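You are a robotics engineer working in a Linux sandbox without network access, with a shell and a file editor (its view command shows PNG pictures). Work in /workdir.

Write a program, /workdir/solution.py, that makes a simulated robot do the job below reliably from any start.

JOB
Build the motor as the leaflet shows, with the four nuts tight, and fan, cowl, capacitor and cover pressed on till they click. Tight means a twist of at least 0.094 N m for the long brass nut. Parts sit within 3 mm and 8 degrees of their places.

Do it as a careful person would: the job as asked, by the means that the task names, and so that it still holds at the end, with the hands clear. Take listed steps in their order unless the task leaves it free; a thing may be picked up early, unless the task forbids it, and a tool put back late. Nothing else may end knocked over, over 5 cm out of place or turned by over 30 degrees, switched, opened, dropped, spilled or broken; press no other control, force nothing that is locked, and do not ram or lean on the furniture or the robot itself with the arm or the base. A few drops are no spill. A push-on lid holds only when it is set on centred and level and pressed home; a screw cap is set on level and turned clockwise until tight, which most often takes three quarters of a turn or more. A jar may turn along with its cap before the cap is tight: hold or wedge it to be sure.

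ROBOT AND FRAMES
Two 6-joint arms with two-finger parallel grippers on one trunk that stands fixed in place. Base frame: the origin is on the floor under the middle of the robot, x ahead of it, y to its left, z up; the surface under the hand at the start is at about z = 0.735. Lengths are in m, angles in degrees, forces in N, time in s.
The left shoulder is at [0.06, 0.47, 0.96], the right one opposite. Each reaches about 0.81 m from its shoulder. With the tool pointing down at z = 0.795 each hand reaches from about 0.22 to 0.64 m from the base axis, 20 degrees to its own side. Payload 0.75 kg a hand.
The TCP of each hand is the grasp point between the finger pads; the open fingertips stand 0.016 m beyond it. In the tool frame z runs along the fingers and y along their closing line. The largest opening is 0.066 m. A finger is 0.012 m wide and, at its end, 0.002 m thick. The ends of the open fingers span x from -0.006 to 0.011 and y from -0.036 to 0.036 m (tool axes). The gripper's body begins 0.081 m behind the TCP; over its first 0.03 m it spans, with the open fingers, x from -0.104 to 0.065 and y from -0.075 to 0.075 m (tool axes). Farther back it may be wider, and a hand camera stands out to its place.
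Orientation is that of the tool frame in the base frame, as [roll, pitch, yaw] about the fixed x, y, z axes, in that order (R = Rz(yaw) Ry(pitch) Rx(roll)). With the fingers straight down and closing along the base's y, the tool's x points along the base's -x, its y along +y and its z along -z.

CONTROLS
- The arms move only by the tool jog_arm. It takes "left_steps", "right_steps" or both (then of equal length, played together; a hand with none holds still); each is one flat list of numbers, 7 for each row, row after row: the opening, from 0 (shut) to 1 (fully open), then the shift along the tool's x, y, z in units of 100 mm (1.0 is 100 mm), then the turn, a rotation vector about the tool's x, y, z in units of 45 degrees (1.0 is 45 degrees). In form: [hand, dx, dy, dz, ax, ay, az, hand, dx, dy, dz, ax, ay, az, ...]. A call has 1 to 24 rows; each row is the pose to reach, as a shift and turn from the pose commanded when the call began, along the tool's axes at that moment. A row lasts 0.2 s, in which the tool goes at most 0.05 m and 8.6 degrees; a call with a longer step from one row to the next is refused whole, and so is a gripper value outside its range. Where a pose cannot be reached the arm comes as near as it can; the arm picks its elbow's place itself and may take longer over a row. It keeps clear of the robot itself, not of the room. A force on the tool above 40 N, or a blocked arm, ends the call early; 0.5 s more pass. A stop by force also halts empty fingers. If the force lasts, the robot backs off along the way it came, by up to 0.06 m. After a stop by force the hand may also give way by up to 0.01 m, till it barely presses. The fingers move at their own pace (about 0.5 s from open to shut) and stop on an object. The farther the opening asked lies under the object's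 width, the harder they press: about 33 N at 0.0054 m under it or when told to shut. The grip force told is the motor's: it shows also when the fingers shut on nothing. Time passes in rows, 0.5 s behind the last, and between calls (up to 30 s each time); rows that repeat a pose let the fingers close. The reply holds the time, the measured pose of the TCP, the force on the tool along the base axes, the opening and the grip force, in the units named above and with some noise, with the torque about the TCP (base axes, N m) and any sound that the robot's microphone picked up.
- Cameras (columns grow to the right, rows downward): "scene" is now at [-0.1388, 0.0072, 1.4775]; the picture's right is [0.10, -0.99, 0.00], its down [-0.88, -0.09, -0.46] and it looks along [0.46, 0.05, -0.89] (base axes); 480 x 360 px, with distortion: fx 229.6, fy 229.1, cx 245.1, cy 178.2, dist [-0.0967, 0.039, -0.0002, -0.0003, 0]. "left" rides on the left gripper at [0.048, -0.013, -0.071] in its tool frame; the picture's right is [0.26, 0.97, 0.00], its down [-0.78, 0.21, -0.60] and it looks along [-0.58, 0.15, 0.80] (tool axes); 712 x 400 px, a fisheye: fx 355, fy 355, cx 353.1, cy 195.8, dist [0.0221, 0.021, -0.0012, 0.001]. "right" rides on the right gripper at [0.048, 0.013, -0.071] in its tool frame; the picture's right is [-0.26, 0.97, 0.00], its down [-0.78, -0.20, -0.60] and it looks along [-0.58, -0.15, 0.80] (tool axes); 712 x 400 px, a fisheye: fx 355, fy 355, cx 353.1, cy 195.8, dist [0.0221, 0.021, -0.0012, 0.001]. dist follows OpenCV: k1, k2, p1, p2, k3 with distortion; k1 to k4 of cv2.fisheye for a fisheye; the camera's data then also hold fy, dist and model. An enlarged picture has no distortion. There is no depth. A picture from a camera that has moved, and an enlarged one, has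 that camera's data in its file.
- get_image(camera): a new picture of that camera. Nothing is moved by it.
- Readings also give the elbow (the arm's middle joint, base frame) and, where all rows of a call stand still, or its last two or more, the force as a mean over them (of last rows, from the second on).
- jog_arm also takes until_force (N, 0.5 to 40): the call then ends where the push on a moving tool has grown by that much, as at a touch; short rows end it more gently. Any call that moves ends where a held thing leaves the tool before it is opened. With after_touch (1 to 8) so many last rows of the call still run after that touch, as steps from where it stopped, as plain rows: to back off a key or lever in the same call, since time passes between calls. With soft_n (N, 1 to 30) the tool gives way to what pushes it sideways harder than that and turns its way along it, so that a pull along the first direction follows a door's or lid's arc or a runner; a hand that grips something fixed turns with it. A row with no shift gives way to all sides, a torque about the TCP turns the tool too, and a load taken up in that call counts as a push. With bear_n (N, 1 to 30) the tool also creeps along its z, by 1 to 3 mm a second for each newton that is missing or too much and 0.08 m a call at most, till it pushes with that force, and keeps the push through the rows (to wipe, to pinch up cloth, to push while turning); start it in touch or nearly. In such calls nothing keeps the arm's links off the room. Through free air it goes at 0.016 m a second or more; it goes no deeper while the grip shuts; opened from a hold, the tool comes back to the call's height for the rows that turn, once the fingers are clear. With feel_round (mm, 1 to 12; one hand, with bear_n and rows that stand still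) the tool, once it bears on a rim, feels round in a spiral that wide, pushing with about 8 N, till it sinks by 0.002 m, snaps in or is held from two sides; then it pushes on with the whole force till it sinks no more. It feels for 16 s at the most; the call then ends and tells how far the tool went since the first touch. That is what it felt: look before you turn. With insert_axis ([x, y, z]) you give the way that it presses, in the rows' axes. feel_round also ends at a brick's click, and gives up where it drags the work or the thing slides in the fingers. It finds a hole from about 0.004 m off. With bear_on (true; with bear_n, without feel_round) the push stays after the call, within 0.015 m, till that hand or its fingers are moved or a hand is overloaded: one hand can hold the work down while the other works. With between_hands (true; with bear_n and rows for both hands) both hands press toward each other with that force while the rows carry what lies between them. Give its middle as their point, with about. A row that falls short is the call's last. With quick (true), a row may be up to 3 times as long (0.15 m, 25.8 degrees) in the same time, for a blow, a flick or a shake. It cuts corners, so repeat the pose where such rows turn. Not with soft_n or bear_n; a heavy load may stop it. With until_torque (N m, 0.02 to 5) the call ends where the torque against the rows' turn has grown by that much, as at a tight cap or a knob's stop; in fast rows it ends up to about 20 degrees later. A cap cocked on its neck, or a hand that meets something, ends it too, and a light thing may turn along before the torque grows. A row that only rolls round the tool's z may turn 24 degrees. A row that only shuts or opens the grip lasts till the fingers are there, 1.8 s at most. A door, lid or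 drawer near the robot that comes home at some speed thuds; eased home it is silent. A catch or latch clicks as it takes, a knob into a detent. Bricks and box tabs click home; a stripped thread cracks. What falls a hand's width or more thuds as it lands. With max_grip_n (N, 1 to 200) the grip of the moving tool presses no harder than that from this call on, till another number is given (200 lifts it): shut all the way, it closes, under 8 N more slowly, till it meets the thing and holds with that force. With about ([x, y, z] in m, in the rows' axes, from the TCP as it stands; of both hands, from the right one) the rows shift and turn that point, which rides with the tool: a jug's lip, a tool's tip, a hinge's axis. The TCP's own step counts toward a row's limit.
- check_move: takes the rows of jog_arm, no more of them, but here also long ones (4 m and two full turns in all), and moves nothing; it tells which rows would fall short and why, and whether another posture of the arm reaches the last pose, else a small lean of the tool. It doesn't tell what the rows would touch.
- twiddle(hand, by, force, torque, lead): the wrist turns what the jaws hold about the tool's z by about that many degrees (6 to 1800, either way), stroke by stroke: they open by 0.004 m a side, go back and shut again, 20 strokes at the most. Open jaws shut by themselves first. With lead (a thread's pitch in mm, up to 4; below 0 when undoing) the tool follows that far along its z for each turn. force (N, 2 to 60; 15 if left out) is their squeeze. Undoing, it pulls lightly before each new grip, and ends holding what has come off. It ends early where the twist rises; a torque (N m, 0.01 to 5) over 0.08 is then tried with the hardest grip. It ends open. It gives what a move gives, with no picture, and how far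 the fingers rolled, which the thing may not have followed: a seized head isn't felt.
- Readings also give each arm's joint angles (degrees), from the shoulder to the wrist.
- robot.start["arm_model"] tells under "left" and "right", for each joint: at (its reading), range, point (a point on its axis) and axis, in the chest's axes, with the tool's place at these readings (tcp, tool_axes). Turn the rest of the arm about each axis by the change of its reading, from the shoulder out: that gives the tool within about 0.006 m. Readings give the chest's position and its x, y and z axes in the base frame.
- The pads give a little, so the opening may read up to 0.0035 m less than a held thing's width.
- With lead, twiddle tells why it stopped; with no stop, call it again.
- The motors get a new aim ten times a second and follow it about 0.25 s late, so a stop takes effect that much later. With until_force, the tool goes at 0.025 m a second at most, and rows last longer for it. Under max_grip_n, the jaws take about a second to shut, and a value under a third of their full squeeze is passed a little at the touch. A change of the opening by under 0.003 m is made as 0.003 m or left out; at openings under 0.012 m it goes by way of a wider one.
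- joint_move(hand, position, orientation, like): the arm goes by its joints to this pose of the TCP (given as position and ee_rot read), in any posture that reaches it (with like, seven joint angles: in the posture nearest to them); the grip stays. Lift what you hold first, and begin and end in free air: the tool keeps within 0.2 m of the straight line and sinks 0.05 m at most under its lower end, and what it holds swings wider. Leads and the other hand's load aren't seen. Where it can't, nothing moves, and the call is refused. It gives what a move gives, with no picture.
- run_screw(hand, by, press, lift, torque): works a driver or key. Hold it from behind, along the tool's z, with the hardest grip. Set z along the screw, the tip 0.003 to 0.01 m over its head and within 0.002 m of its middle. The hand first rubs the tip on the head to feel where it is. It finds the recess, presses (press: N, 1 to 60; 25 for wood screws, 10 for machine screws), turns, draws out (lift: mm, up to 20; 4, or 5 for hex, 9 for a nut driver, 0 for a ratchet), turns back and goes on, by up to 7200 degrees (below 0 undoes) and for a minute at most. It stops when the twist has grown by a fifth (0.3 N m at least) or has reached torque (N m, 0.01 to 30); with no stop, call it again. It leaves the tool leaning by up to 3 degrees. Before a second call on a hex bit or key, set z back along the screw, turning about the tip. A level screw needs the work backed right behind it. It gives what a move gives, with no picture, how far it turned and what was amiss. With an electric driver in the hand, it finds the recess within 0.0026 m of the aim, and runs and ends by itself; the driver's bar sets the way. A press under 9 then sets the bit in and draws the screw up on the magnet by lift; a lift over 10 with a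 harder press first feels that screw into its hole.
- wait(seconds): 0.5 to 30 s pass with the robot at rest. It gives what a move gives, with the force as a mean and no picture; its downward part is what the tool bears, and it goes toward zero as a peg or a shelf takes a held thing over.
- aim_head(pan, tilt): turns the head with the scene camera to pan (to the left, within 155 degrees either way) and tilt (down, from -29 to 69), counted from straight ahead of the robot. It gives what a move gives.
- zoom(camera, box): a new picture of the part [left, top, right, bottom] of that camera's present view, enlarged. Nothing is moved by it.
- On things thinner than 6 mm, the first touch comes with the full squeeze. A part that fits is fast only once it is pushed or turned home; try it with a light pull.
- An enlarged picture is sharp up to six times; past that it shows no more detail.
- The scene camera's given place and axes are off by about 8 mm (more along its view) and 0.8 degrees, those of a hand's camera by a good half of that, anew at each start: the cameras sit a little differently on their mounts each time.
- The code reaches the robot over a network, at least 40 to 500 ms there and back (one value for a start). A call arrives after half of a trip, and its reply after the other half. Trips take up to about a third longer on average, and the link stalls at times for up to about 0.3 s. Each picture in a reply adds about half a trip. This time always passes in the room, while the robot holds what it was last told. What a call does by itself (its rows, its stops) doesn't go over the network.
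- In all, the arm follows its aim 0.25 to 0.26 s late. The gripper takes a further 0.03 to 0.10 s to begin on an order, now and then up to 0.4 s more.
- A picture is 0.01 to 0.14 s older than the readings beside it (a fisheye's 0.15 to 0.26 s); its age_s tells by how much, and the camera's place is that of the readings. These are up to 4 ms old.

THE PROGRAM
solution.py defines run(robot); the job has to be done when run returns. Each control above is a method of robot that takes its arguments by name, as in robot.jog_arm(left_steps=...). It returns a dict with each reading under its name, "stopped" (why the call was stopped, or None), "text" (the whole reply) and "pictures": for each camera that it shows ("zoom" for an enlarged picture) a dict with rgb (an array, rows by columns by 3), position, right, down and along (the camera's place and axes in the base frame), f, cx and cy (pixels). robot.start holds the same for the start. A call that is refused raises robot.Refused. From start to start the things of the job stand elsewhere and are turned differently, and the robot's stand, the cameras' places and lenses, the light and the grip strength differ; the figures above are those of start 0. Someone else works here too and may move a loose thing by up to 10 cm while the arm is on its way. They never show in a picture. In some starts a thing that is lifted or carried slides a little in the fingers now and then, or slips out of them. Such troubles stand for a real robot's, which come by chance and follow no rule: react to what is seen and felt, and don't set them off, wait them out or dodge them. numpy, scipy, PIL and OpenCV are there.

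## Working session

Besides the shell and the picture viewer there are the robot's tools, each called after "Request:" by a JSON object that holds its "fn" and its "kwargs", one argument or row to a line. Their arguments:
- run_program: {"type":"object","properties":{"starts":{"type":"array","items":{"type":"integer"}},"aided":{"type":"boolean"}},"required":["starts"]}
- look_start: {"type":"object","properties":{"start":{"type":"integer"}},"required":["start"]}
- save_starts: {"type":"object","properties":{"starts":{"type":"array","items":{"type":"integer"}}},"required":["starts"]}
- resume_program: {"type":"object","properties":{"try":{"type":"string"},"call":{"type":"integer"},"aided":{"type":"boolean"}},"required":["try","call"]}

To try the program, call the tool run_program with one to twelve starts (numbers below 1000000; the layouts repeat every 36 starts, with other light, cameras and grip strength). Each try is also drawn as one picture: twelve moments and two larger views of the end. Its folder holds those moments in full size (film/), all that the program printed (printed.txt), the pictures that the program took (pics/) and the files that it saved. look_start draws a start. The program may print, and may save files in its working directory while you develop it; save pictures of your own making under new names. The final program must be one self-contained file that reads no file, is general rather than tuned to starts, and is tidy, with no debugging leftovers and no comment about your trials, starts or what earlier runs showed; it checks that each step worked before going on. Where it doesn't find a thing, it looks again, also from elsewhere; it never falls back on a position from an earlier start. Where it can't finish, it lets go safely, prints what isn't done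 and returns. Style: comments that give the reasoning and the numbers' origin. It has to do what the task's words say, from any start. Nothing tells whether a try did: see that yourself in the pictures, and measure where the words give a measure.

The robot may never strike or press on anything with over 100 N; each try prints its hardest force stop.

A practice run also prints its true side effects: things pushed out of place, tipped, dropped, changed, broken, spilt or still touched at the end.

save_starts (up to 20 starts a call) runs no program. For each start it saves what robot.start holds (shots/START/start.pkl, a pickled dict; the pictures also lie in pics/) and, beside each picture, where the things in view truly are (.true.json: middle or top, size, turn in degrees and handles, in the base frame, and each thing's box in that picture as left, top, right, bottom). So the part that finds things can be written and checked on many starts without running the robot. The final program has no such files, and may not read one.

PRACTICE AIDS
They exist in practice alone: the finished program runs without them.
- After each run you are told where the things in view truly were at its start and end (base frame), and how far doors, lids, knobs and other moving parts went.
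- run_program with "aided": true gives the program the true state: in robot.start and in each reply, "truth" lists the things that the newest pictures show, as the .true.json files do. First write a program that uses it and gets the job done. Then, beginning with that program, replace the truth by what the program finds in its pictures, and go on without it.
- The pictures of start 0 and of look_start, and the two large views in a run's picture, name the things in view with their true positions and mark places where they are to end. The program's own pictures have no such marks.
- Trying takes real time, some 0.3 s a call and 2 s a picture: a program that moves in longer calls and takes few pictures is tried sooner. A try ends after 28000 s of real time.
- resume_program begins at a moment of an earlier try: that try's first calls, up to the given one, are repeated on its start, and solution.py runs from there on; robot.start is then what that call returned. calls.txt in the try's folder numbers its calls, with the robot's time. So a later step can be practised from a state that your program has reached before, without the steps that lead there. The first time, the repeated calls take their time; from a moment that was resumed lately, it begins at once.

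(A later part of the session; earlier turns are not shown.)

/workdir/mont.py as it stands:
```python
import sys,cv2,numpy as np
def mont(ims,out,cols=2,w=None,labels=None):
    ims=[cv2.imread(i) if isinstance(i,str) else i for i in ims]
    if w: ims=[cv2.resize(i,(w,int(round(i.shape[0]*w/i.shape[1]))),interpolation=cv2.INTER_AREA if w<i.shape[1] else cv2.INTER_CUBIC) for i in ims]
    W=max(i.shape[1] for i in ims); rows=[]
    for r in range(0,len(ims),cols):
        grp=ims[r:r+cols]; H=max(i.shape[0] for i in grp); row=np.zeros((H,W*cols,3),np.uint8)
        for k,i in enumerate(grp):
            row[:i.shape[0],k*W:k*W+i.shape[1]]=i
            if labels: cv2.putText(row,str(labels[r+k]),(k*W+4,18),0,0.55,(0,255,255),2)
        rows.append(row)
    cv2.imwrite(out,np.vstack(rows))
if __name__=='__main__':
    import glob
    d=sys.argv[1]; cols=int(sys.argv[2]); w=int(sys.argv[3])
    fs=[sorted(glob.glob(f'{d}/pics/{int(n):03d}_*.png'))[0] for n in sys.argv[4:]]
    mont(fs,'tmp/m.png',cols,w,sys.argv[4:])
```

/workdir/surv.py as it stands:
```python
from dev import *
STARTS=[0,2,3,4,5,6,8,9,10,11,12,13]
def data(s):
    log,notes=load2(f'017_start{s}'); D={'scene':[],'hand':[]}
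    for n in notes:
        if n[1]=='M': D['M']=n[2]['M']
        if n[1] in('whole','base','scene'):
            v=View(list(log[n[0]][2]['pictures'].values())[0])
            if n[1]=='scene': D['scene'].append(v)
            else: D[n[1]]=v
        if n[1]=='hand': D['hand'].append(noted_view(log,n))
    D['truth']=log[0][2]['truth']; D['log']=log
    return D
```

```bash
cd /workdir; cat tmp/f3.py; cat pr.sh; cat showv.py; cat dev.py
```

```text
import sys; sys.path.insert(0,'/workdir')
from surv import *
class L:
    def __init__(s,D): s.D=D
class H(Head):
    def __init__(s,D): s.D=D; s.lens=D['whole']; s.to_bench=np.eye(4); s.ok=s.find_motor(np.array([.47,0,TRAY_HEIGHT]))
    def zoom(s,at,half): return s.D['base']
    def views(s):
        for v in s.D['scene']: v.camera=s.to_bench@v.given; v.blockers=[]
        return s.D['scene']
for s in [int(a) for a in sys.argv[1:]] or STARTS:
    D=data(s); t=time.time(); h=H(D); print(s,h.ok,d6(difference(inverse(h.stand),pose(D['M']))),'%.0fs'%(time.time()-t))
    b=Bench(pose(-D['M'])); bel=[Part(k,pose(np.array(p)*MM)) for k,p in NESTS]
    hints=Search(b,h.views()).run(bel,.45)
    print('  nests',' '.join('%.2f%s'%(p.score,'*'*(min(np.linalg.norm(p.pose[:3,3]-np.array(a)*MM) for k,a in NESTS)>1e-6)) for p in bel),'| missing',[k.name for k in KIT if b.missing(k)],'| hints',[(p.kind.name[:5],round(p.score,2),(p.pose[:2,3]/MM).astype(int).tolist()) for p in hints if b.missing(p.kind)],'%.0fs'%(time.time()-t),flush=True)
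#!/bin/bash
# pr.sh RUN_START : printed text without noise
f=$(ls -d /workdir/runs/$1 | tail -1); if [ -f $f/out.txt ]; then cat $f/out.txt; else cat $f/printed.txt; fi | grep -v "joints allow\|it has an f\|align\|^cal \|fingers 0\|fingers 1" | cut -c1-${2:-150}
"""python3 showv.py RUN cols width i0 i1 [step]: views noted between calls i0..i1 with the fitted model"""
from dev import *
KINDS={k.name:k for k in globals().values() if isinstance(k,Kind)}
log,notes=load2(sys.argv[1]); cols,w=int(sys.argv[2]),int(sys.argv[3]); ims=[];lab=[]; pend=[]; out={}
for n in notes:
    if n[1]=='view': pend.append(n); out[n[0]]=(n,n[2]['camera'],n[2]['T'],None)
    if n[1]=='measure':
        for v,c in zip(pend[-len(n[2]['cameras']):],n[2]['cameras']): out[v[0]]=(v,c,n[2]['T'],n[2]['agree'])
if len(sys.argv)==4: print([(i,v[0][2]['kind'][:4]) for i,v in out.items()]); sys.exit()
sel=[i for a in sys.argv[4:] for i in out if int(a.split('-')[0])<=i<=int(a.split('-')[-1])]
import os
for i in sel:
    n,c,T,ag=out[i]; v=noted_view(log,n); v.camera=c
    ims.append(paint(v,[] if os.environ.get('RAW') else [(KINDS[n[2]['kind']].shape,T),(fingers(n[2]['width']),n[2]['tool'])],gamma=.7)); lab.append(f"{i} {n[2]['kind'][:6]} {ag or 0:.2f}")
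mont(ims,'tmp/m.png',cols,w,lab)
import glob,pickle,json,sys,time
from mont import mont
for f in sorted(glob.glob('/workdir/src/m[0-9]_*.py')): exec(compile(open(f).read(),f,'exec'))
np.set_printoptions(precision=2,suppress=True,linewidth=200)
from scipy.optimize import least_squares
def load(d): return pickle.load(open(glob.glob(f'/workdir/runs/{d}/log.pkl')[0],'rb'))
def jr(side,rep):
    m=1 if side=='right' else -1
    return np.radians(np.array(rep[side+'_joint angles'])[[0,1,3,4,5,6]]*[m,1,1,m,1,m])
def tr(side,rep): return pose(rep[side+'_position'],Rotation.from_euler('xyz',rep[side+'_ee_rot'],degrees=True).as_matrix())
def paint(view,items,s=1,gamma=1.0):
    im=cv2.resize(view.rgb[:,:,::-1],None,fx=s,fy=s,interpolation=cv2.INTER_CUBIC)
    if gamma!=1: im=(255*(im/255.)**gamma).astype(np.uint8)
    cols=[(0,255,0),(0,0,255),(255,255,0),(255,0,255),(0,255,255)]
    for k,(shape,T) in enumerate(items):
        for u,v in view.outline(shape,T)[1]: cv2.circle(im,(int(round(((u+.5)*s-.5)*16)),int(round(((v+.5)*s-.5)*16))),14,cols[k%5],-1,cv2.LINE_AA,4)
    return im
def d6(d): return f"{d[:3]*1000} {np.degrees(d[3:])}"
def bundle(items,make,D,reaches,spread,fixed=(),verbose=True):
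    """items: list of dict(view,T,key,arg); poses shared by key; make(D,arg)->Shape. Joint fit of dims and poses."""
    keys=[k for k in D if k not in fixed]; D=dict(D); pk=sorted(set(i['key'] for i in items),key=str); T0={i['key']:i['T'] for i in items}; T=dict(T0)
    for reach in reaches:
        A=[];B=[];W=[];S=[]
        for it in items:
            v=it['view']; X=T[it['key']]; sh=make(D,it.get('arg')); eye=apply(inverse(X),v.camera[:3,3])
            P0,tg=sh.outline(eye); P=apply(X,P0); uv=v.project(P); ok=~sh.hides(P0,eye,0.1*MM)&v.contains(uv)&~v.blocked(P)
            if ok.sum()<6: continue
            P=P[ok]; uv=uv[ok]; al=unit(v.project(P+1e-4*tg[ok]@X[:3,:3].T)-uv); n=np.c_[al[:,1],-al[:,0]]
            sc=v.pixels_per_metre(P.mean(0)); off,st=v.edges_near(uv,n,max(2,reach*sc))
            pull=np.column_stack([((v.project(P+d)-uv)*n).sum(1)/1e-4 for d in 1e-4*np.eye(3)])/sc
            J=np.zeros((len(P),len(keys)+6*len(pk))); j=len(keys)+6*pk.index(it['key']); J[:,j:j+6]=np.c_[pull,np.cross(P-X[:3,3],pull)]
            for j,k in enumerate(keys):
                J[:,j]=((apply(X,make({**D,k:D[k]+0.01},it.get('arg')).outline(eye)[0])[ok]-P)*pull).sum(1)/0.01/MM
            A.append(J);B.append(off/sc);W.append(np.clip((st-.1)/.4,0,1)*it.get('w',1));S.append(np.full(len(P),max(reach/3,.6/sc)))
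        A,B,W,S=map(np.concatenate,(A,B,W,S)); x=np.zeros(A.shape[1])
        K=np.r_[np.full(len(keys),1/(3*MM)**2),np.tile(1/np.square(spread),len(pk))]; x0=np.r_[np.zeros(len(keys)),np.concatenate([difference(T[k],T0[k]) for k in pk])]
        for _ in range(5):
            w=W/(1+((B-A@x)/S)**2)**2/(0.4*MM)**2; H=A.T*w@A+np.diag(K); x=np.linalg.solve(H,A.T@(w*B)-K*x0)
        for j,k in enumerate(keys): D[k]+=x[j]/MM
        for j,k in enumerate(pk): T[k]=nudged(T[k],x[len(keys)+6*j:][:6])
    sd=np.sqrt(np.diag(np.linalg.inv(H)))/MM
    if verbose: print('med res mm',np.median(np.abs(B-A@x)[W>.5])/MM,{k:f'{D[k]:.2f}~{sd[j]:.2f}' for j,k in enumerate(keys)})
    return D,T
class Pic(dict):
    def __missing__(s,k):
        if k=='rgb': return cv2.imread(s['file'])[:,:,::-1].copy()
        raise KeyError(k)
def load2(d):
    d=glob.glob(f'/workdir/runs/{d}')[-1]; log,notes=pickle.load(open(d+'/log.pkl','rb'))
    fs=[f for f in sorted(glob.glob(d+'/pics/*.png'),key=lambda f:int(f.split('/')[-1].split('_')[0]))]
    n=sum(len(r.get('pictures') or {}) for m,k,r in log[1:]); fs=fs[len(fs)-n:]; i=0
    for m,k,r in log[1:]:
        for c in (r.get('pictures') or {}): r['pictures'][c]=Pic(r['pictures'][c],file=fs[i]); i+=1
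    return log,notes
def noted_view(log,note):
    i,tag,k=note; v=View(list(log[i][2]['pictures'].values())[0],k['camera']); v.tool=k.get('tool')
    if 'width' in k: v.blockers=[(finger_solids(k['width']),k['tool'])]
    return v
def state(run,name):
    import base64,zlib,io
    log,notes=load(run); k=[n for n in notes if n[1]=='checkpoint' and n[2]['name']==name][-1]
    class U(pickle.Unpickler):
        def persistent_load(s,p): return None if p[0]=='robot' else globals()[p[1]] if p[0]=='g' else np.zeros(p[1],p[2]) if p[0]=='z' else pickle.loads(p[1])
    return U(io.BytesIO(zlib.decompress(base64.b64decode(k[2]['state'])))).load(),log,notes
```

```bash
cd /workdir; ls runs; cat exp9.py; cat exp10.py; cat exp8.py
```

```text
002_start1
003_start6
004_start0
005_start0
005_start1
005_start8
006_start0
006_start12
006_start15
006_start5
007_start0
007_start15
007_start4
008_start0
008_start15
009_start0
009_start15
010_start0
010_start4
011_start0
012_start4
012_start7
012_start9
013_start4
013_start7
014_start0
014_start1
014_start14
014_start7
015_start0
015_start1
015_start14
016_start0
016_start1
016_start10
016_start14
016_start16
016_start19
016_start7
017_start0
017_start10
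017_start11
017_start12
017_start13
017_start2
017_start3
017_start4
017_start5
017_start6
017_start8
017_start9
def main(robot):
    f=begin(robot); M=f.M; key=int(abs(robot.start['truth'][-1]['centre'][1])*1e4) if not STATE else 0
    if not hasattr(f,'order'):
        rod=key%4; f.extra=key%3==0
        f.order=([17,18] if abs(M[0]-.392)<.01 else [])+[0,1,2,3,4,5,6+rod,10+rod,14,15,16,17]
        if abs(M[0]-.392)<.01: f.order.pop()
        say('order',f.order,'extra',f.extra)
    def rescan():
        for a in f.arms: f.park(a)
        f.link.call('aim_head',pan=4,tilt=52); from_truth(f.bench,f.link.call('get_image',camera='scene')['truth'],f.M)
    while f.order:
        f.step=f.order[0]; kind=STEPS[f.step].kind
        if not any(p.kind is kind and not p.fitted for p in f.bench.parts): rescan()
        if not any(p.kind is kind and not p.fitted for p in f.bench.parts): say('no',kind.name); f.order.pop(0); continue
        try: one(f,robot)
        except Trouble as t:
            say('TROUBLE',t)
            if 'not where' in str(t) and getattr(f,'lost',0)<3:
                f.lost=getattr(f,'lost',0)+1; rescan(); continue
            if f.step<6: raise
            for a in f.arms:
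                if a.load: a.load=None; a.set_jaws(a.JAWS); f.link.call('wait',seconds=.5); a.glide(shifted(a.tool,40*MM*UP),6*MM)
        f.order.pop(0); checkpoint(robot,f'done{f.step+1}',f)
def main(robot):
    link=Link(robot); M=np.array(robot.start['truth'][0]['centre'])+[0.125,-0.16,-0.009]
    stand=pose(-M); A={s:Arm(link,s,stand) for s in SHOULDER}; robot.note('M',M=M)
    for s,arm in A.items():
        q=rest_joints(s); T=forward(s,q)
        link.call('joint_move',hand=s,position=[float(x) for x in T[:3,3]],orientation=[float(x) for x in Rotation.from_matrix(T[:3,:3]).as_euler('xyz',degrees=True)]); arm.aim=q
    link.call('aim_head',pan=0,tilt=52); link.call('wait',seconds=.5)
    lens=View(link.picture('scene')); robot.note('whole')
    def zoom(at,half):
        mid=np.clip(lens.project(at)[0],half,[480-half,360-half]); link.picture('scene',[*(mid-half),*(mid+half)])
    zoom([.47,0,.76],62); robot.note('base')
    for x in (-.10,.11):
        for y in (-.36,-.12,.12,.36): zoom(M+[x,y,.01],40); robot.note('scene')
    for s,arm in A.items():
        arm.find_fingers(); calibrate(arm); arm.swing(rest_joints(s))
    b=Bench(stand); b.parts.append(Part(Kind('all',Shape().ring(5,5).prism(rectangle(200,500,0),0,130),600,130,0,[]),np.eye(4))); f=Fitter(link,list(A.values()),b)
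    AREA=Kind('area',Shape().ring(30,0).ring(60,0).ring(90,0),140,0,0,[])
    for s,arm in A.items():
        sg=1 if s=='left' else -1
        for x,y in ((-100,330),(80,330),(80,110),(-100,110)):
            p=Part(AREA,pose(np.array([x,sg*y,0])*MM)); b0=Bench(stand); q=viewpoint(b0,arm,p)
            if q is None: print('none',s,x,y); continue
            if apply(arm.geometry.tool(q),FINGERTIP)[2]<.16: q=drawn_in(arm,shifted(arm.geometry.tool(q),(.16-apply(arm.geometry.tool(q),FINGERTIP)[2])*UP))
            arm.swing(q,hold=2); v=arm.look(p.middle,.34); robot.note('hand',camera=v.camera,tool=v.tool,width=arm.width)
        arm.swing(rest_joints(s))
    link.picture('scene')
def main(robot):
    link=Link(robot); A={s:Arm(link,s,np.eye(4)) for s in SHOULDER}
    for s,arm in A.items():
        q=rest_joints(s); T=forward(s,q)
        link.call('joint_move',hand=s,position=[float(x) for x in T[:3,3]],orientation=[float(x) for x in Rotation.from_matrix(T[:3,:3]).as_euler('xyz',degrees=True)]); arm.aim=q
    s='left'; arm=A[s]; point=FINGERTIP; now=lambda: apply(arm.tool,point); rng=np.random.default_rng(1)
    which=int(round(robot.start['truth'][0]['centre'][0]*20+.66))%3
    r,lean,turn,z=((.61,25,0,-.04),(.65,25,15,-.08),(.62,35,0,-.15))[which]
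    T=pose(SHOULDER[s]+[r,0,z],tool_axes(turn*DEG,lean*DEG)); target=apply(T,point); q0=arm.geometry.joints(T); say('q',np.degrees(q0).round())
    up=lambda h,off: arm.geometry.joints(shifted(T,np.array([off[0]+h*.11,off[1]+h*.11,h])*MM))
    arm.swing(up(40,(0,0)))
    def go(hs,off,wig,tail=0):
        aims=arm.aims_for([up(h,off) for h in hs[1:]],up(hs[0],off)); aims+=aims[-1:]*tail; n=len(aims)
        if wig>0: aims=[a+np.r_[0,0,0,0,0,wig*DEG*((n-1-i)%2)] for i,a in enumerate(aims)]
        if wig<0: aims=[a+np.r_[0,0,0,0,0,wig*DEG*(n-1-i)] for i,a in enumerate(aims)]
        arm.send(aims)
    for wig in (0,1.5,4,-1):
        out=[]; w=[]
        for k in range(7):
            off=rng.uniform(-1,1,2); h0=rng.uniform(24,28)
            arm.follow([up(h0,off)]*2); go((h0,21,17,13.5,10.5,8,5.5,3.5,1.5,0),off,wig); out.append(now()-target-np.r_[off,0]*MM); w.append(arm.aim-arm.q)
        out=np.array(out)/MM; say(wig,'mean',out.mean(0),'sd',out.std(0),'joint sd',np.degrees(np.std(w,0)))
```

```bash
cd /workdir; sed -i "s/'\*'\*(min(np.linalg.norm(p.pose\[:3,3\]-np.array(a)\*MM) for k,a in NESTS)>1e-6)/'*'*int(min(np.linalg.norm(p.pose[:3,3]-np.array(a)*MM) for k,a in NESTS)>1e-6)/" tmp/f3.py; (timeout 500 python3 tmp/f3.py 0 2 3 4 5 6 > tmp/f3a.txt 2>&1 &) ; timeout 500 python3 tmp/f3.py 8 9 10 11 12 13 > tmp/f3b.txt 2>&1; sleep 5; cat tmp/f3a.txt tmp/f3b.txt
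```

```text
head 0.82
0 True [ 6.03 11.4  -2.72] [0.   0.   0.42] 2s
  nests 0.69 0.83 0.84 0.00 0.83 0.84 0.79 0.73 | missing ['slinger ring'] | hints [('sling', 0.0, [85, 280])] 14s
head 0.84
2 True [-9.81  1.2   7.34] [0.   0.   0.59] 3s
  nests 0.66 0.80 0.81 0.70 0.71 0.69 0.68 0.63 | missing ['top end shield', 'capacitor'] | hints [('top e', np.float64(0.42), [161, -21]), ('capac', np.float64(0.36), [-104, -112])] 16s
head 0.84
3 True [-10.44   3.64   6.86] [0.   0.   0.51] 2s
  nests 0.72 0.80 0.79 0.62 0.80 0.74 0.66 0.62 | missing ['rotor'] | hints [('rotor', np.float64(0.25), [235, 146]), ('rotor', np.float64(0.23), [-165, 188]), ('rotor', np.float64(0.21), [238, -18]), ('rotor', np.float64(0.18), [55, -171])] 14s
head 0.85
4 True [ 8.21 -7.82 -1.21] [ 0.    0.   -0.52] 1s
  nests 0.66 0.79 0.80 0.71 0.62 0.56 0.53 0.55 | missing [] | hints [] 13s
head 0.78
5 True [-2.64  7.46 23.16] [0.   0.   0.39] 3s
  nests 0.53 0.78 0.77 0.64 0.59 0.55 0.43 0.47 | missing [] | hints [] 16s
head 0.87
8 True [ 7.9  -2.31 -3.06] [0.   0.   0.07] 2s
  nests 0.65 0.81 0.83 0.71 0.72 0.66 0.67 0.54 | missing ['top end shield'] | hints [('top e', np.float64(0.21), [121, 49])] 13s
head 0.84
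9 True [-3.54 -1.4   5.64] [ 0.    0.   -0.41] 1s
  nests 0.58 0.75 0.77 0.69 0.61 0.57 0.50 0.53 | missing [] | hints [] 11s
head 0.87
10 True [ 10.13   0.38 -11.12] [0.   0.   0.35] 1s
  nests 0.71 0.82 0.82 0.73 0.67 0.66 0.65 0.61 | missing [] | hints [] 13s
head 0.88
11 True [-5.28 -2.27 10.2 ] [ 0.    0.   -0.14] 3s
  nests 0.71 0.82 0.83 0.68 0.78 0.74 0.70 0.64 | missing ['nut'] | hints [] 13s
head 0.78
12 True [ 0.82 -0.26  3.47] [ 0.    0.   -0.24] 2s
  nests 0.57 0.76 0.75 0.62 0.63 0.57 0.51 0.54 | missing [] | hints [] 16s
head 0.82
13 True [-4.81  2.06 12.51] [0.  0.  0.3] 3s
  nests 0.67 0.72 0.77 0.66 0.63 0.60 0.48 0.51 | missing [] | hints [] 13s
```

```bash
cd /workdir; cat setup0.py; grep -l "def one" *.py; cat exp7.py | head -120
```

```text
def setup(robot):
    link=Link(robot); M=np.array(robot.start['truth'][0]['centre'])+[0.125,-0.16,-0.009]
    stand=pose(-M); A={s:Arm(link,s,stand) for s in SHOULDER}
    for s,arm in A.items():
        q=rest_joints(s); T=forward(s,q)
        link.call('joint_move',hand=s,position=[float(x) for x in T[:3,3]],orientation=[float(x) for x in Rotation.from_matrix(T[:3,:3]).as_euler('xyz',degrees=True)]); arm.aim=q
        print(s,'fingers',round(arm.find_fingers(),2),d6(difference(arm.eye,arm.given_eye)))
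    for s,arm in A.items():
        calibrate(arm); arm.swing(rest_joints(s)); g=arm.geometry
        print(s,'rms',d6(np.sqrt(np.mean([difference(g.tool(a),b)**2 for a,b in g.fixes],0))))
    return link,A,M

exp4.py
def main(robot):
    link=Link(robot); A={s:Arm(link,s,np.eye(4)) for s in SHOULDER}
    for s,arm in A.items():
        q=rest_joints(s); T=forward(s,q)
        link.call('joint_move',hand=s,position=[float(x) for x in T[:3,3]],orientation=[float(x) for x in Rotation.from_matrix(T[:3,:3]).as_euler('xyz',degrees=True)]); arm.aim=q
    s='left'; arm=A[s]; point=PAD; now=lambda: apply(arm.tool,point); rng=np.random.default_rng(1)
    for r,lean,turn in ((.60,15,20),(.66,35,-15)):
        T=pose(SHOULDER[s]+[r,0,-.05],tool_axes(turn*DEG,lean*DEG)); target=apply(T,point); q0=arm.geometry.joints(T); print('q',np.degrees(q0).round())
        up=lambda h,off=(0,0): arm.geometry.joints(shifted(T,np.array([*off,h])*MM))
        for how in ('wait','jog'):
            arm.swing(up(40)); arm.follow([up(h) for h in (30,20,12,6,3,0)]); out=[now()-target]
            for k in range(5):
                link.call('wait',seconds=1) if how=='wait' else arm.send([arm.aim]*3); out.append(now()-target)
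            print(how,*(np.array(out).T/MM).round(1))
        out=[]
        for k in range(8):
            off=rng.uniform(-1,1,2)
            arm.follow([up(22,(off[0],off[1]+3))]*2); arm.follow([up(h,(off[0],off[1]+h*.14)) for h in (18,14,11,8,6,4,2,0)]); out.append(now()-target-np.r_[off,0]*MM)
        print('repeat',*(np.array(out).T/MM).round(1))
        out=[]
        for k in range(8):
            off=rng.uniform(-1.5,1.5,2); c=up(0,off); c=c-arm.sag(c); band=np.array([.3,.9,.6,.15,.15,.3])*DEG
            arm.send([c+band*a*(-1)**i for i,a in enumerate(np.linspace(1.5,.5,11)) for _ in (0,1)]+[c,c]); out.append(now()-target-np.r_[off,0]*MM)
        print('dither',*(np.array(out).T/MM).round(1))
```

```bash
cd /workdir; cat exp4.py; ./pr.sh 016_start1 170 | head -230
```

```text
KN={'wave spring':SPRING,'small ball bearing':BEARING,'small stator':STATOR,'small rotor':ROTOR,'top end shield':SHIELD,'tie rod washer':WASHER,'slinger ring':SLINGER,'long brass nut':NUT,'cooling fan':FAN,'fan cowl':COWL,'white capacitor':CAPACITOR}
def from_truth(b,truth,M):
    for x in truth:
        if x['name'] in KN:
            k=KN[x['name']]; T=pose(np.array(x['centre'])-M-k.middle,rot_z(x['yaw']*DEG))
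            if any(kk is k for kk,p in NESTS) or np.linalg.norm(T[:2,3])<.05: continue
            c=sorted([q for q in b.parts if q.kind is k and not q.fitted],key=lambda q:np.linalg.norm(q.pose[:2,3]-T[:2,3]))
            if c and (k is not NUT or np.linalg.norm(c[0].pose[:2,3]-T[:2,3])<.01 or len([q for q in b.parts if q.kind is k])==4): c[0].pose=T
            else: b.parts.append(Part(k,T))
def begin(robot):
    if STATE:
        f=thaw(STATE,robot); (f[0] if isinstance(f,tuple) else f).link.readings=robot.start; return f
    link,A,M=setup(robot); b=Bench(pose(-M))
    for k,p in NESTS: b.parts.append(Part(k,pose(np.array(p)*MM,rot_z(55*DEG))))
    from_truth(b,robot.start['truth'],M)
    if abs(M[0]-.392)<.01:
        for k,p,y in ((COWL,(50.8,-160.8,0),0),(CAPACITOR,(-80.9,-102.3,0),0),(COVER,(-70,-183.1,0),114)):
            if not any(q.kind is k for q in b.parts): b.parts.append(Part(k,pose(np.array(p)*MM,rot_z(y*DEG))))
    f=Fitter(link,list(A.values()),b); f.step=0; f.M=M; checkpoint(robot,'cal',f); return f
RODS=[p[:2] for p in rectangle(28,28,0)]
STEPS=[Goal(SPRING,(0,0),147,53,55,42),Goal(BEARING,(0,0),147,51.2,48,43.5,tamp=15),Goal(STATOR,(0,0),147,46.75,41.65,41.65),Goal(ROTOR,(0,0),147,59,17,17),
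       Goal(BEARING,(0,0),172,144,103.2,103.2,tamp=15),Goal(SHIELD,(0,0),165,135,103.6,103.6,4,tamp=30)]
STEPS+=[Goal(WASHER,r,160,131.9,126.5,119.65) for r in RODS]+[Goal(NUT,r,160,131.9,127.6,121.65,sweep=60*DEG) for r in RODS]
STEPS+=[Goal(SLINGER,(0,0),172,143.5,127.7,127.7,tamp=12.5),Goal(FAN,(0,0),172,143.5,133,133,tamp=4,clicks=True),Goal(COWL,(0,0),172,147,119.65,119.65,tamp=20,clicks=True),
        Goal(CAPACITOR,CUP,58,27.85,8,8,tamp=8,clicks=True),Goal(COVER,BOX,64,34,27.6,27.6,2,tamp=20,clicks=True)]
UNTIL=10
def one(f,robot):
    goal=STEPS[f.step]; kind=goal.kind
    plans=[(best_plan(f.bench,f.arms,p,goal),p) for p in f.bench.parts if p.kind is kind and not p.fitted]
    if not any(x[0] for x in plans): raise Trouble('no plan for '+kind.name)
    plan,part=min([x for x in plans if x[0]],key=lambda x:x[0].cost); arm=plan.arm; T=goal.pose(0,plan.yaw)@plan.grasp.tool
    say(f.step,kind.name,arm.side,'lean %.0f heading %.0f cost %.1f t %.0f'%(plan.grasp.lean/DEG,np.degrees(np.arctan2(-T[0,1],T[1,1])),plan.cost,f.link.readings['time_s']))
    f.take(part,plan); eyes=f.bring(plan,goal); goal.explore=goal.clicks or kind is NUT
    if goal.explore: checkpoint(robot,f'over{f.step}',(f,plan,eyes))
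    f.insert(plan,goal,eyes)
    if kind is NUT:
        z=apply(arm.tool,arm.held[:3,3])[2]; tight=0
        for k in range(NSTROKES):
            f.stroke(plan,goal,max(z-.5*MM,goal.home),k==0)
            if k%10==0:
                part.pose=goal.pose(z,plan.yaw); f.measure(part,f.views_at_motor(part,eyes),spread(.4,2,1,5),[goal.pose(z-d*MM,plan.yaw) for d in (0,2,4)]); z=part.pose[2,3]
            if arm.width>13*MM and k>3: tight+=1
            if tight>=(5 if getattr(f,'extra',0) else 2): break
    elif goal.clicks: print('   clicked',f.press(arm,plan.grasp.pad,28))
    elif goal.release==goal.home: f.press(arm,plan.grasp.pad,6)
    part.pose=arm.tool@arm.held
    f.let_go(arm,plan.grasp,max(22*MM,goal.entry+14*MM-goal.release if kind is not COWL else 0))
    gap=f.above_home(part,goal,eyes)
    if goal.tamp and (gap is None or gap>1.2*MM):
        print('   tamp',f.tamp(plan,goal,part,28 if goal.clicks else 10)); gap=f.above_home(part,goal,eyes)
    say('  => gap',None if gap is None else round(gap/MM,1))
    part.pose=goal.pose(goal.home,plan.yaw); part.fitted=True
    z=apply(arm.tool,FINGERTIP)[2]
    if z<.14 and goal.at@goal.at<.002: arm.glide(shifted(arm.tool,(.15-z)*UP),8*MM)
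NSTROKES=48
def main(robot):
    f=begin(robot)
    while f.step<UNTIL:
        try: one(f,robot)
        except Trouble as t:
            say('TROUBLE',t)
            if 'not where' not in str(t) or getattr(f,'lost',0)>2: raise
            f.lost=getattr(f,'lost',0)+1
            for a in f.arms: f.park(a)
            f.link.call('aim_head',pan=4,tilt=52); from_truth(f.bench,f.link.call('get_image',camera='scene')['truth'],f.M); continue
        f.step+=1; checkpoint(robot,f'done{f.step}',f)
left rms [0.17 0.22 0.11] [0.03 0.02 0.02]
right rms [0.08 0.06 0.07] [0.02 0.01 0.01]
order [0, 1, 2, 3, 4, 5, 8, 12, 14, 15, 16, 17] extra False
0 wave spring left lean 40 heading -45 cost 5.8 t 66
   measure 0.89 [ 0.09  0.2  -0.07] [-0.09 -0.21  3.13] at [-124.58  159.72    7.93] tilt 0.2
   at grasp [ 1.02  0.25 -0.3 ] [ 0.1   0.   -0.04]
   width 24.3 force 9.5
   measure 0.91 [ 0.88 -0.51 -0.43] [-1.25 -0.01 -0.83] at [ 0.52  0.36 78.03] tilt 1.1
   measure 0.92 [0.14 0.23 0.11] [1.13 0.87 0.09] at [ 0.7   0.28 55.67] tilt 1.6
    sink [ 1.12 -0.29 55.59] short 1.9 [0.3, 0.0, 2.4]
   measure 1.00 [ 0.25  0.38 -0.06] [-1.37  1.49  0.09] at [ 0.25  0.38 41.94] tilt 2.0
  => gap -0.1
1 bearing left lean 40 heading -45 cost 6.2 t 118
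   measure 0.92 [-0.17  0.23 -0.04] [-0.14 -0.04 -0.  ] at [-124.78  279.39    5.96] tilt 0.1
   at grasp [-0.55  0.12  0.34] [-0.23 -0.15  0.07]
   width 24.6 force 19.3
   measure 0.78 [ 1.06 -0.7  -0.29] [ 0.11 -1.12  0.  ] at [-0.84  0.1  78.29] tilt 0.8
   measure 0.76 [-0.36  0.29 -0.08] [-0.12  0.83 -0.  ] at [-0.47 -0.23 53.08] tilt 0.9
    sink [-0.43  0.49 48.42] short 0.9 [0.7, -0.1, 2.2]
   measure 0.91 [-0.27  0.16 -0.17] [ 0.89 -0.09  0.  ] at [-0.27  0.16 43.33] tilt 0.9
  => gap -0.2
2 stator left lean 30 heading 0 cost 2.4 t 181
   measure 0.83 [ 1.16  0.14 -0.23] [-0.08 -0.08  0.  ] at [-135.68   88.02   -0.23] tilt 0.1
   at grasp [-0.    0.42  0.46] [-0.1   0.24  0.03]
   width 59.2 force 32.9
   measure 0.84 [0.22 0.22 0.11] [0.09 0.15 0.  ] at [ 0.73  0.06 75.48] tilt 0.3
   measure 0.81 [-0.47 -0.22 -0.01] [-0.13  0.2  -0.  ] at [-0.54 -0.58 50.53] tilt 0.5
    sink [-0.69 -0.36 42.99] short -1.5 [-1.3, 2.8, -5.8]
    sink [-0.6  -0.58 41.79] short 0.8 [-1.4, 1.4, -1.9]
    press 6 [  0.28  -0.24 103.29] [0.1, 0.0, 7.6]
   measure 0.66 [-0.66 -0.29  1.54] [-0.24  0.23  0.  ] at [-0.66 -0.29 43.19] tilt 0.3
  => gap 1.5
3 rotor left lean 25 heading -45 cost 1.0 t 235
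   measure 0.86 [-0.22 -0.23 -0.06] [-0.14  0.06  0.  ] at [ 25.76 256.28  -0.56] tilt 0.2
   at grasp [-0.26  0.25 -0.23] [-0.23  0.15  0.  ]
   width 9.4 force 33.2
   measure 0.59 [0.49 0.69 0.  ] [0.59 0.05 0.  ] at [ 2.1  -0.28 87.4 ] tilt 0.7
   measure 0.64 [0.28 0.3  0.18] [ 0.32 -0.06  0.  ] at [ 0.23  0.4  64.79] tilt 0.2
    sink [ 0.57  0.04 60.4 ] short 1.6 [0.4, 0.5, -0.8]
    sink [ 0.51 -0.52 54.71] short 0.3 [0.4, 0.1, -1.4]
    sink [ 0.61 -0.41 48.4 ] short -0.3 [0.5, -0.6, -1.4]
    sink [ 1.   -0.71 43.5 ] short 1.1 [0.6, -0.2, -1.5]
    sink [ 0.74 -0.75 36.98] short -0.5 [-0.3, 0.3, -1.1]
    sink [-0.02 -0.61 31.39] short 0.4 [0.1, -0.8, -0.6]
    sink [ 0.77 -0.71 25.38] short -0.0 [0.6, 0.0, -1.6]
    sink [ 0.97 -0.91 19.18] short -0.2 [0.5, -0.4, -0.9]
    sink [ 0.86 -1.3  17.57] short 1.1 [-1.6, 1.1, 2.1]
    press 6 [  0.76  -1.39 129.53] [-0.6, 0.9, 8.2]
   measure 0.81 [-0.16 -0.11  0.2 ] [0.12 0.14 0.  ] at [-0.16 -0.11 17.2 ] tilt 0.2
  => gap 0.2
4 bearing left lean 20 heading -45 cost 1.1 t 294
   measure 0.83 [-0.21 -0.11  0.02] [ 0.    0.02 -0.  ] at [-125.21  219.89    6.02] tilt 0.0
   at grasp [-0.22 -0.03  0.68] [-0.09  0.04 -0.09]
   width 24.8 force 19.0
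   measure 0.77 [ 0.42  0.07 -0.57] [ 0.02  0.29 -0.  ] at [ -0.16   0.16 171.51] tilt 0.4
   measure 0.62 [0.2  0.08 0.11] [-0.03  0.27  0.  ] at [  0.28   0.29 147.23] tilt 0.2
    sink [ -0.13   0.34 141.23] short -0.0 [1.2, -0.8, 1.5]
    sink [  0.07  -0.15 135.62] short 0.4 [0.8, -0.4, 0.9]
    sink [  0.24  -0.21 128.21] short -1.4 [-0.2, -0.6, 1.1]
    sink [ -0.24   0.26 123.12] short 0.9 [0.3, -0.8, 1.6]
    sink [ -0.07  -0.2  117.01] short -0.1 [0.0, -0.1, 1.0]
    sink [ -0.44   0.47 111.21] short 0.2 [1.0, -0.6, 1.9]
    sink [ -0.17   0.11 104.3 ] short -0.9 [1.1, -1.6, 1.9]
    sink [ -0.15  -0.12 103.4 ] short 1.1 [-2.2, 2.2, 3.1]
    press 6 [  0.22  -1.27 107.91] [1.1, -0.2, 9.1]
   measure 0.72 [-0.09  0.15 -0.08] [ 0.11  0.51 -0.  ] at [ -0.09   0.15 103.12] tilt 0.5
  => gap -0.1
5 top end shield left lean 20 heading -68 cost 0.9 t 359
   measure 0.77 [ 0.29 -0.37 -0.34] [-0.05  0.21  0.  ] at [143.47 174.71  -0.34] tilt 0.2
   at grasp [ 0.71 -0.28 -0.72] [ 0.03 -0.03 -0.26]
   width 52.2 force 33.0
   measure 0.75 [ 0.62 -0.76 -0.07] [-0.03 -0.26 -0.38] at [  0.33   1.64 158.72] tilt 0.7
   measure 0.73 [ 0.41  0.18 -0.23] [-0.03 -0.05  0.04] at [  0.28  -0.16 137.19] tilt 0.1
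    sink [  0.48  -0.75 132.78] short 1.6 [0.1, 0.7, -0.2]
    sink [ -0.41  -0.52 125.17] short -1.6 [0.8, -0.6, 0.6]
    sink [ -0.75  -0.19 120.27] short 1.1 [0.1, -1.3, 0.3]
    sink [  0.05  -0.27 114.07] short -0.2 [0.3, -0.1, 0.9]
    sink [ -0.32  -0.12 107.14] short -0.9 [-1.8, 0.5, 1.2]
    sink [  0.18  -0.41 106.45] short 3.3 [-1.6, 1.8, 6.9]
   measure 0.75 [-0.   -0.36  0.21] [-0.46 -0.23 -0.05] at [  0.18   1.21 157.98] tilt 0.2
   measure 0.56 [ 0.45  0.47 -0.4 ] [ 0.55  0.15 -0.19] at [  0.07   0.21 136.17] tilt 0.5
    sink [ -0.64  -0.01 130.36] short 0.2 [0.3, -0.4, 0.8]
    sink [ -0.14  -0.3  124.14] short -0.2 [0.1, 0.9, -0.1]
    sink [  0.56  -0.78 120.45] short 2.3 [0.6, 0.2, 0.7]
    sink [  1.28  -0.52 119.86] short 5.4 [-1.7, 1.8, 10.9]
   measure 0.17 [2.13 0.73 5.53] [ 0.24 -0.16 -0.17] at [  3.28   1.78 163.6 ] tilt 0.9
   ! jog_arm {'stopped in row 3 (left hand)': 'the held thing left the tool; the commanded pose is now the measured one'}
TROUBLE the left arm was stopped: stopped in row 3 (left hand): the held thing left the tool; the commanded pose is now the measured one
Traceback (most recent call last):
  File "solution.py", line 1472, in run
    try: main(robot)
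         ~~~~^^^^^^^
  File "solution.py", line 1579, in main
    try: one(f,robot)
         ~~~^^^^^^^^^
  File "solution.py", line 1531, in one
    f.insert(plan,goal,eyes)
    ~~~~~~~~^^^^^^^^^^^^^^^^
  File "solution.py", line 1369, in insert
    arm.close_in(T, arm.held[:3, 3])
    ~~~~~~~~~~~~^^^^^^^^^^^^^^^^^^^^
  File "solution.py", line 800, in close_in
    self.glide(shifted(T, self.offset + 26 * MM * slant), 10 * MM)
    ~~~~~~~~~~^^^^^^^^^^^^^^^^^^^^^^^^^^^^^^^^^^^^^^^^^^^^^^^^^^^^
  File "solution.py", line 777, in glide
    self.follow(self.postures([blend(start, T, share) for share in eased(rows)]), hold)
    ~~~~~~~~~~~^^^^^^^^^^^^^^^^^^^^^^^^^^^^^^^^^^^^^^^^^^^^^^^^^^^^^^^^^^^^^^^^^^^^^^^^
  File "solution.py", line 755, in follow
    self.drive(aims + aims[-1:] * hold)
    ~~~~~~~~~~^^^^^^^^^^^^^^^^^^^^^^^^^
  File "solution.py", line 741, in drive
    raise Trouble(f"the {self.side} arm was stopped: {stopped}")
<run_path>.Trouble: the left arm was stopped: stopped in row 3 (left hand): the held thing left the tool; the commanded pose is now the measured one

old)
    ~~~~~~~~~~^^^^^^^^^^^^^^^^^^^^^^^^^
  File "solution.py", line 741, in drive
    raise Trouble(f"the {self.side} arm was stopped: {stopped}")
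<run_path>.Trouble: the left arm was stopped: stopped in row 3 (left hand): the held thing left the tool; the commanded pose is now the measured one

calls 288 real 712 cpu 28
```

```bash
cd /workdir; ./pr.sh 016_start7 190 | sed -n '/^[6-9] washer/,$p' | cut -c1-175 | awk '!/stroke/ || (NR%4==0)' | head -110
```

```text
6 washer right lean 40 heading 45 cost 2.9 t 693
   measure 0.74 [-0.93  0.31 -0.34] [-0.14 -0.27 -0.  ] at [-128.76 -197.73    7.66] tilt 0.3
   at grasp [-0.15  0.19 -0.41] [-0.08 -0.13  0.17]
   width 13.4 force 10.0
   measure 0.67 [1.03 1.65 1.16] [-0.36  0.01 -0.  ] at [ 28.82  28.81 161.47] tilt 0.5
   measure 0.84 [ 1.45  0.99 -1.11] [ 0.5  -0.18  0.  ] at [ 29.43  29.51 133.37] tilt 0.4
   measure 0.80 [ 0.15  0.14 -0.02] [ 0.16 -0.03  0.  ] at [ 28.99  27.81 135.03] tilt 0.4
    sink [ 29.69  27.62 131.05] short 2.0 [1.9, 0.5, 2.9]
    sink [ 31.09  28.3  129.76] short 3.8 [1.4, 0.6, 4.9]
    sink [ 30.99  28.27 128.33] short 6.1 [-0.1, -0.8, 4.7]
    sink [ 29.17  28.36 121.35] short 1.4 [-1.6, -1.1, 6.2]
   measure 0.42 [-1.42  0.7  10.19] [1.47 2.18 0.  ] at [ 26.58  28.7  129.84] tilt 2.6
  => gap None
10 nut right lean 45 heading 68 cost 4.2 t 782
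   measure 0.95 [ 0.18 -0.49 -0.4 ] [-0.09 -0.03  1.49] at [-171.12  -55.49   -0.4 ] tilt 0.1
TROUBLE out of the right arm's reach
14 slinger ring left lean 45 heading -45 cost 4.5 t 804
   measure 0.87 [-0.02  0.06 -0.19] [ 0.02 -0.02  0.  ] at [ 84.98 280.06   5.81] tilt 0.0
   at grasp [-0.53 -0.62  0.18] [-0.09  0.07 -0.06]
   width 19.2 force 9.2
   measure 0.89 [-0.36  0.33 -0.2 ] [-0.06  0.27 -0.  ] at [ -1.17  -4.88 174.21] tilt 0.5
   measure 0.64 [-0.2  -0.4   0.06] [ 0.41 -0.26 -0.  ] at [ -0.46  -0.29 145.54] tilt 0.5
    sink [ -0.51  -0.38 139.54] short 0.0 [-0.2, 0.5, 0.6]
    sink [ -0.46  -0.52 134.15] short 0.6 [-0.4, -0.4, 2.2]
    sink [  0.04  -0.7  128.75] short 0.6 [1.1, -0.4, 1.3]
    sink [ -0.13  -0.82 127.66] short 0.9 [-1.2, 0.4, 2.8]
    press 6 [  1.8   -1.78 128.25] [-4.4, 3.9, 9.0]
   measure 0.96 [-0.17  0.32 -0.36] [-0.21 -0.25  0.  ] at [ -0.17   0.32 127.34] tilt 0.3
  => gap -0.4
15 fan right lean 30 heading 45 cost 1.2 t 870
   measure 0.55 [-0.07 -0.1  -0.15] [ 0.05  0.01 -0.34] at [ 125.36 -131.42   -0.15] tilt 0.0
   at grasp [-0.79 -0.15  0.64] [0.1  0.   0.05]
   width 0.0 force 15.7
TROUBLE the fingers missed the fan
16 cowl right lean 30 heading 38 cost 1.3 t 896
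   measure 0.89 [ 0.68 -0.25 -0.66] [-0.01 -0.    0.  ] at [  77.54 -257.06   -1.16] tilt 0.0
   at grasp [-0.2  -0.47 -0.52] [-0.12 -0.09  0.09]
   width 59.0 force 19.4
   measure 0.72 [-0.07  0.54 -0.32] [ 0.28  0.01 -0.  ] at [ -0.29   3.28 172.26] tilt 0.2
   measure 0.72 [-0.74 -0.01 -0.36] [-0.36  0.37 -0.  ] at [ -0.53   0.43 150.77] tilt 0.4
    sink [ -0.27   0.32 144.76] short -0.0 [0.7, 0.3, 2.2]
    sink [ -0.21   0.31 138.55] short -0.2 [1.7, 1.0, 1.5]
    sink [ -0.33   0.09 131.86] short -0.7 [0.8, 0.9, 0.8]
    sink [  0.22   0.99 125.45] short -0.4 [0.5, 1.1, 2.6]
    sink [  0.39   0.45 120.25] short 0.8 [1.1, 2.1, 4.6]
    sink [  0.8    0.83 120.18] short 1.9 [-0.7, 0.4, 5.5]
    press 6 [  1.72   0.42 144.62] [0.4, 0.4, 10.0]
    press 12 [  0.53  -0.62 137.62] [-1.0, -0.8, 11.8]
    press 18 [ -1.73  -2.61 123.44] [3.7, 3.1, 12.7]
    press 24 [ -1.63  -3.04 122.86] [0.4, 0.3, 22.3]
    press 30 [ -1.55  -3.22 122.56] [4.8, 3.9, 29.7]
   clicked False
   measure 0.43 [-0.02  0.5   0.01] [-0.14  0.98  0.  ] at [ -0.02   0.5  119.66] tilt 1.0
    press 6 [  0.62  -0.29 148.66] [-1.4, -1.3, 6.5]
    press 12 [ -1.96  -2.3  138.03] [-2.4, -2.1, 7.1]
    press 18 [ -8.36  -5.83 127.19] [-5.6, -4.6, 18.5]
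    press 24 [ -9.57  -6.51 126.98] [-2.9, -3.6, 29.3]
   ! jog_arm {'heard': 'thud', 'stopped in row 4 (right hand)': 'the held thing left the tool; the commanded pose is now the measured one'}
TROUBLE the right arm was stopped: stopped in row 4 (right hand): the held thing left the tool; the commanded pose is now the measured one
   ! get_image {'taken': ''}
no capacitor
calls 523 real 1589 cpu 45
```

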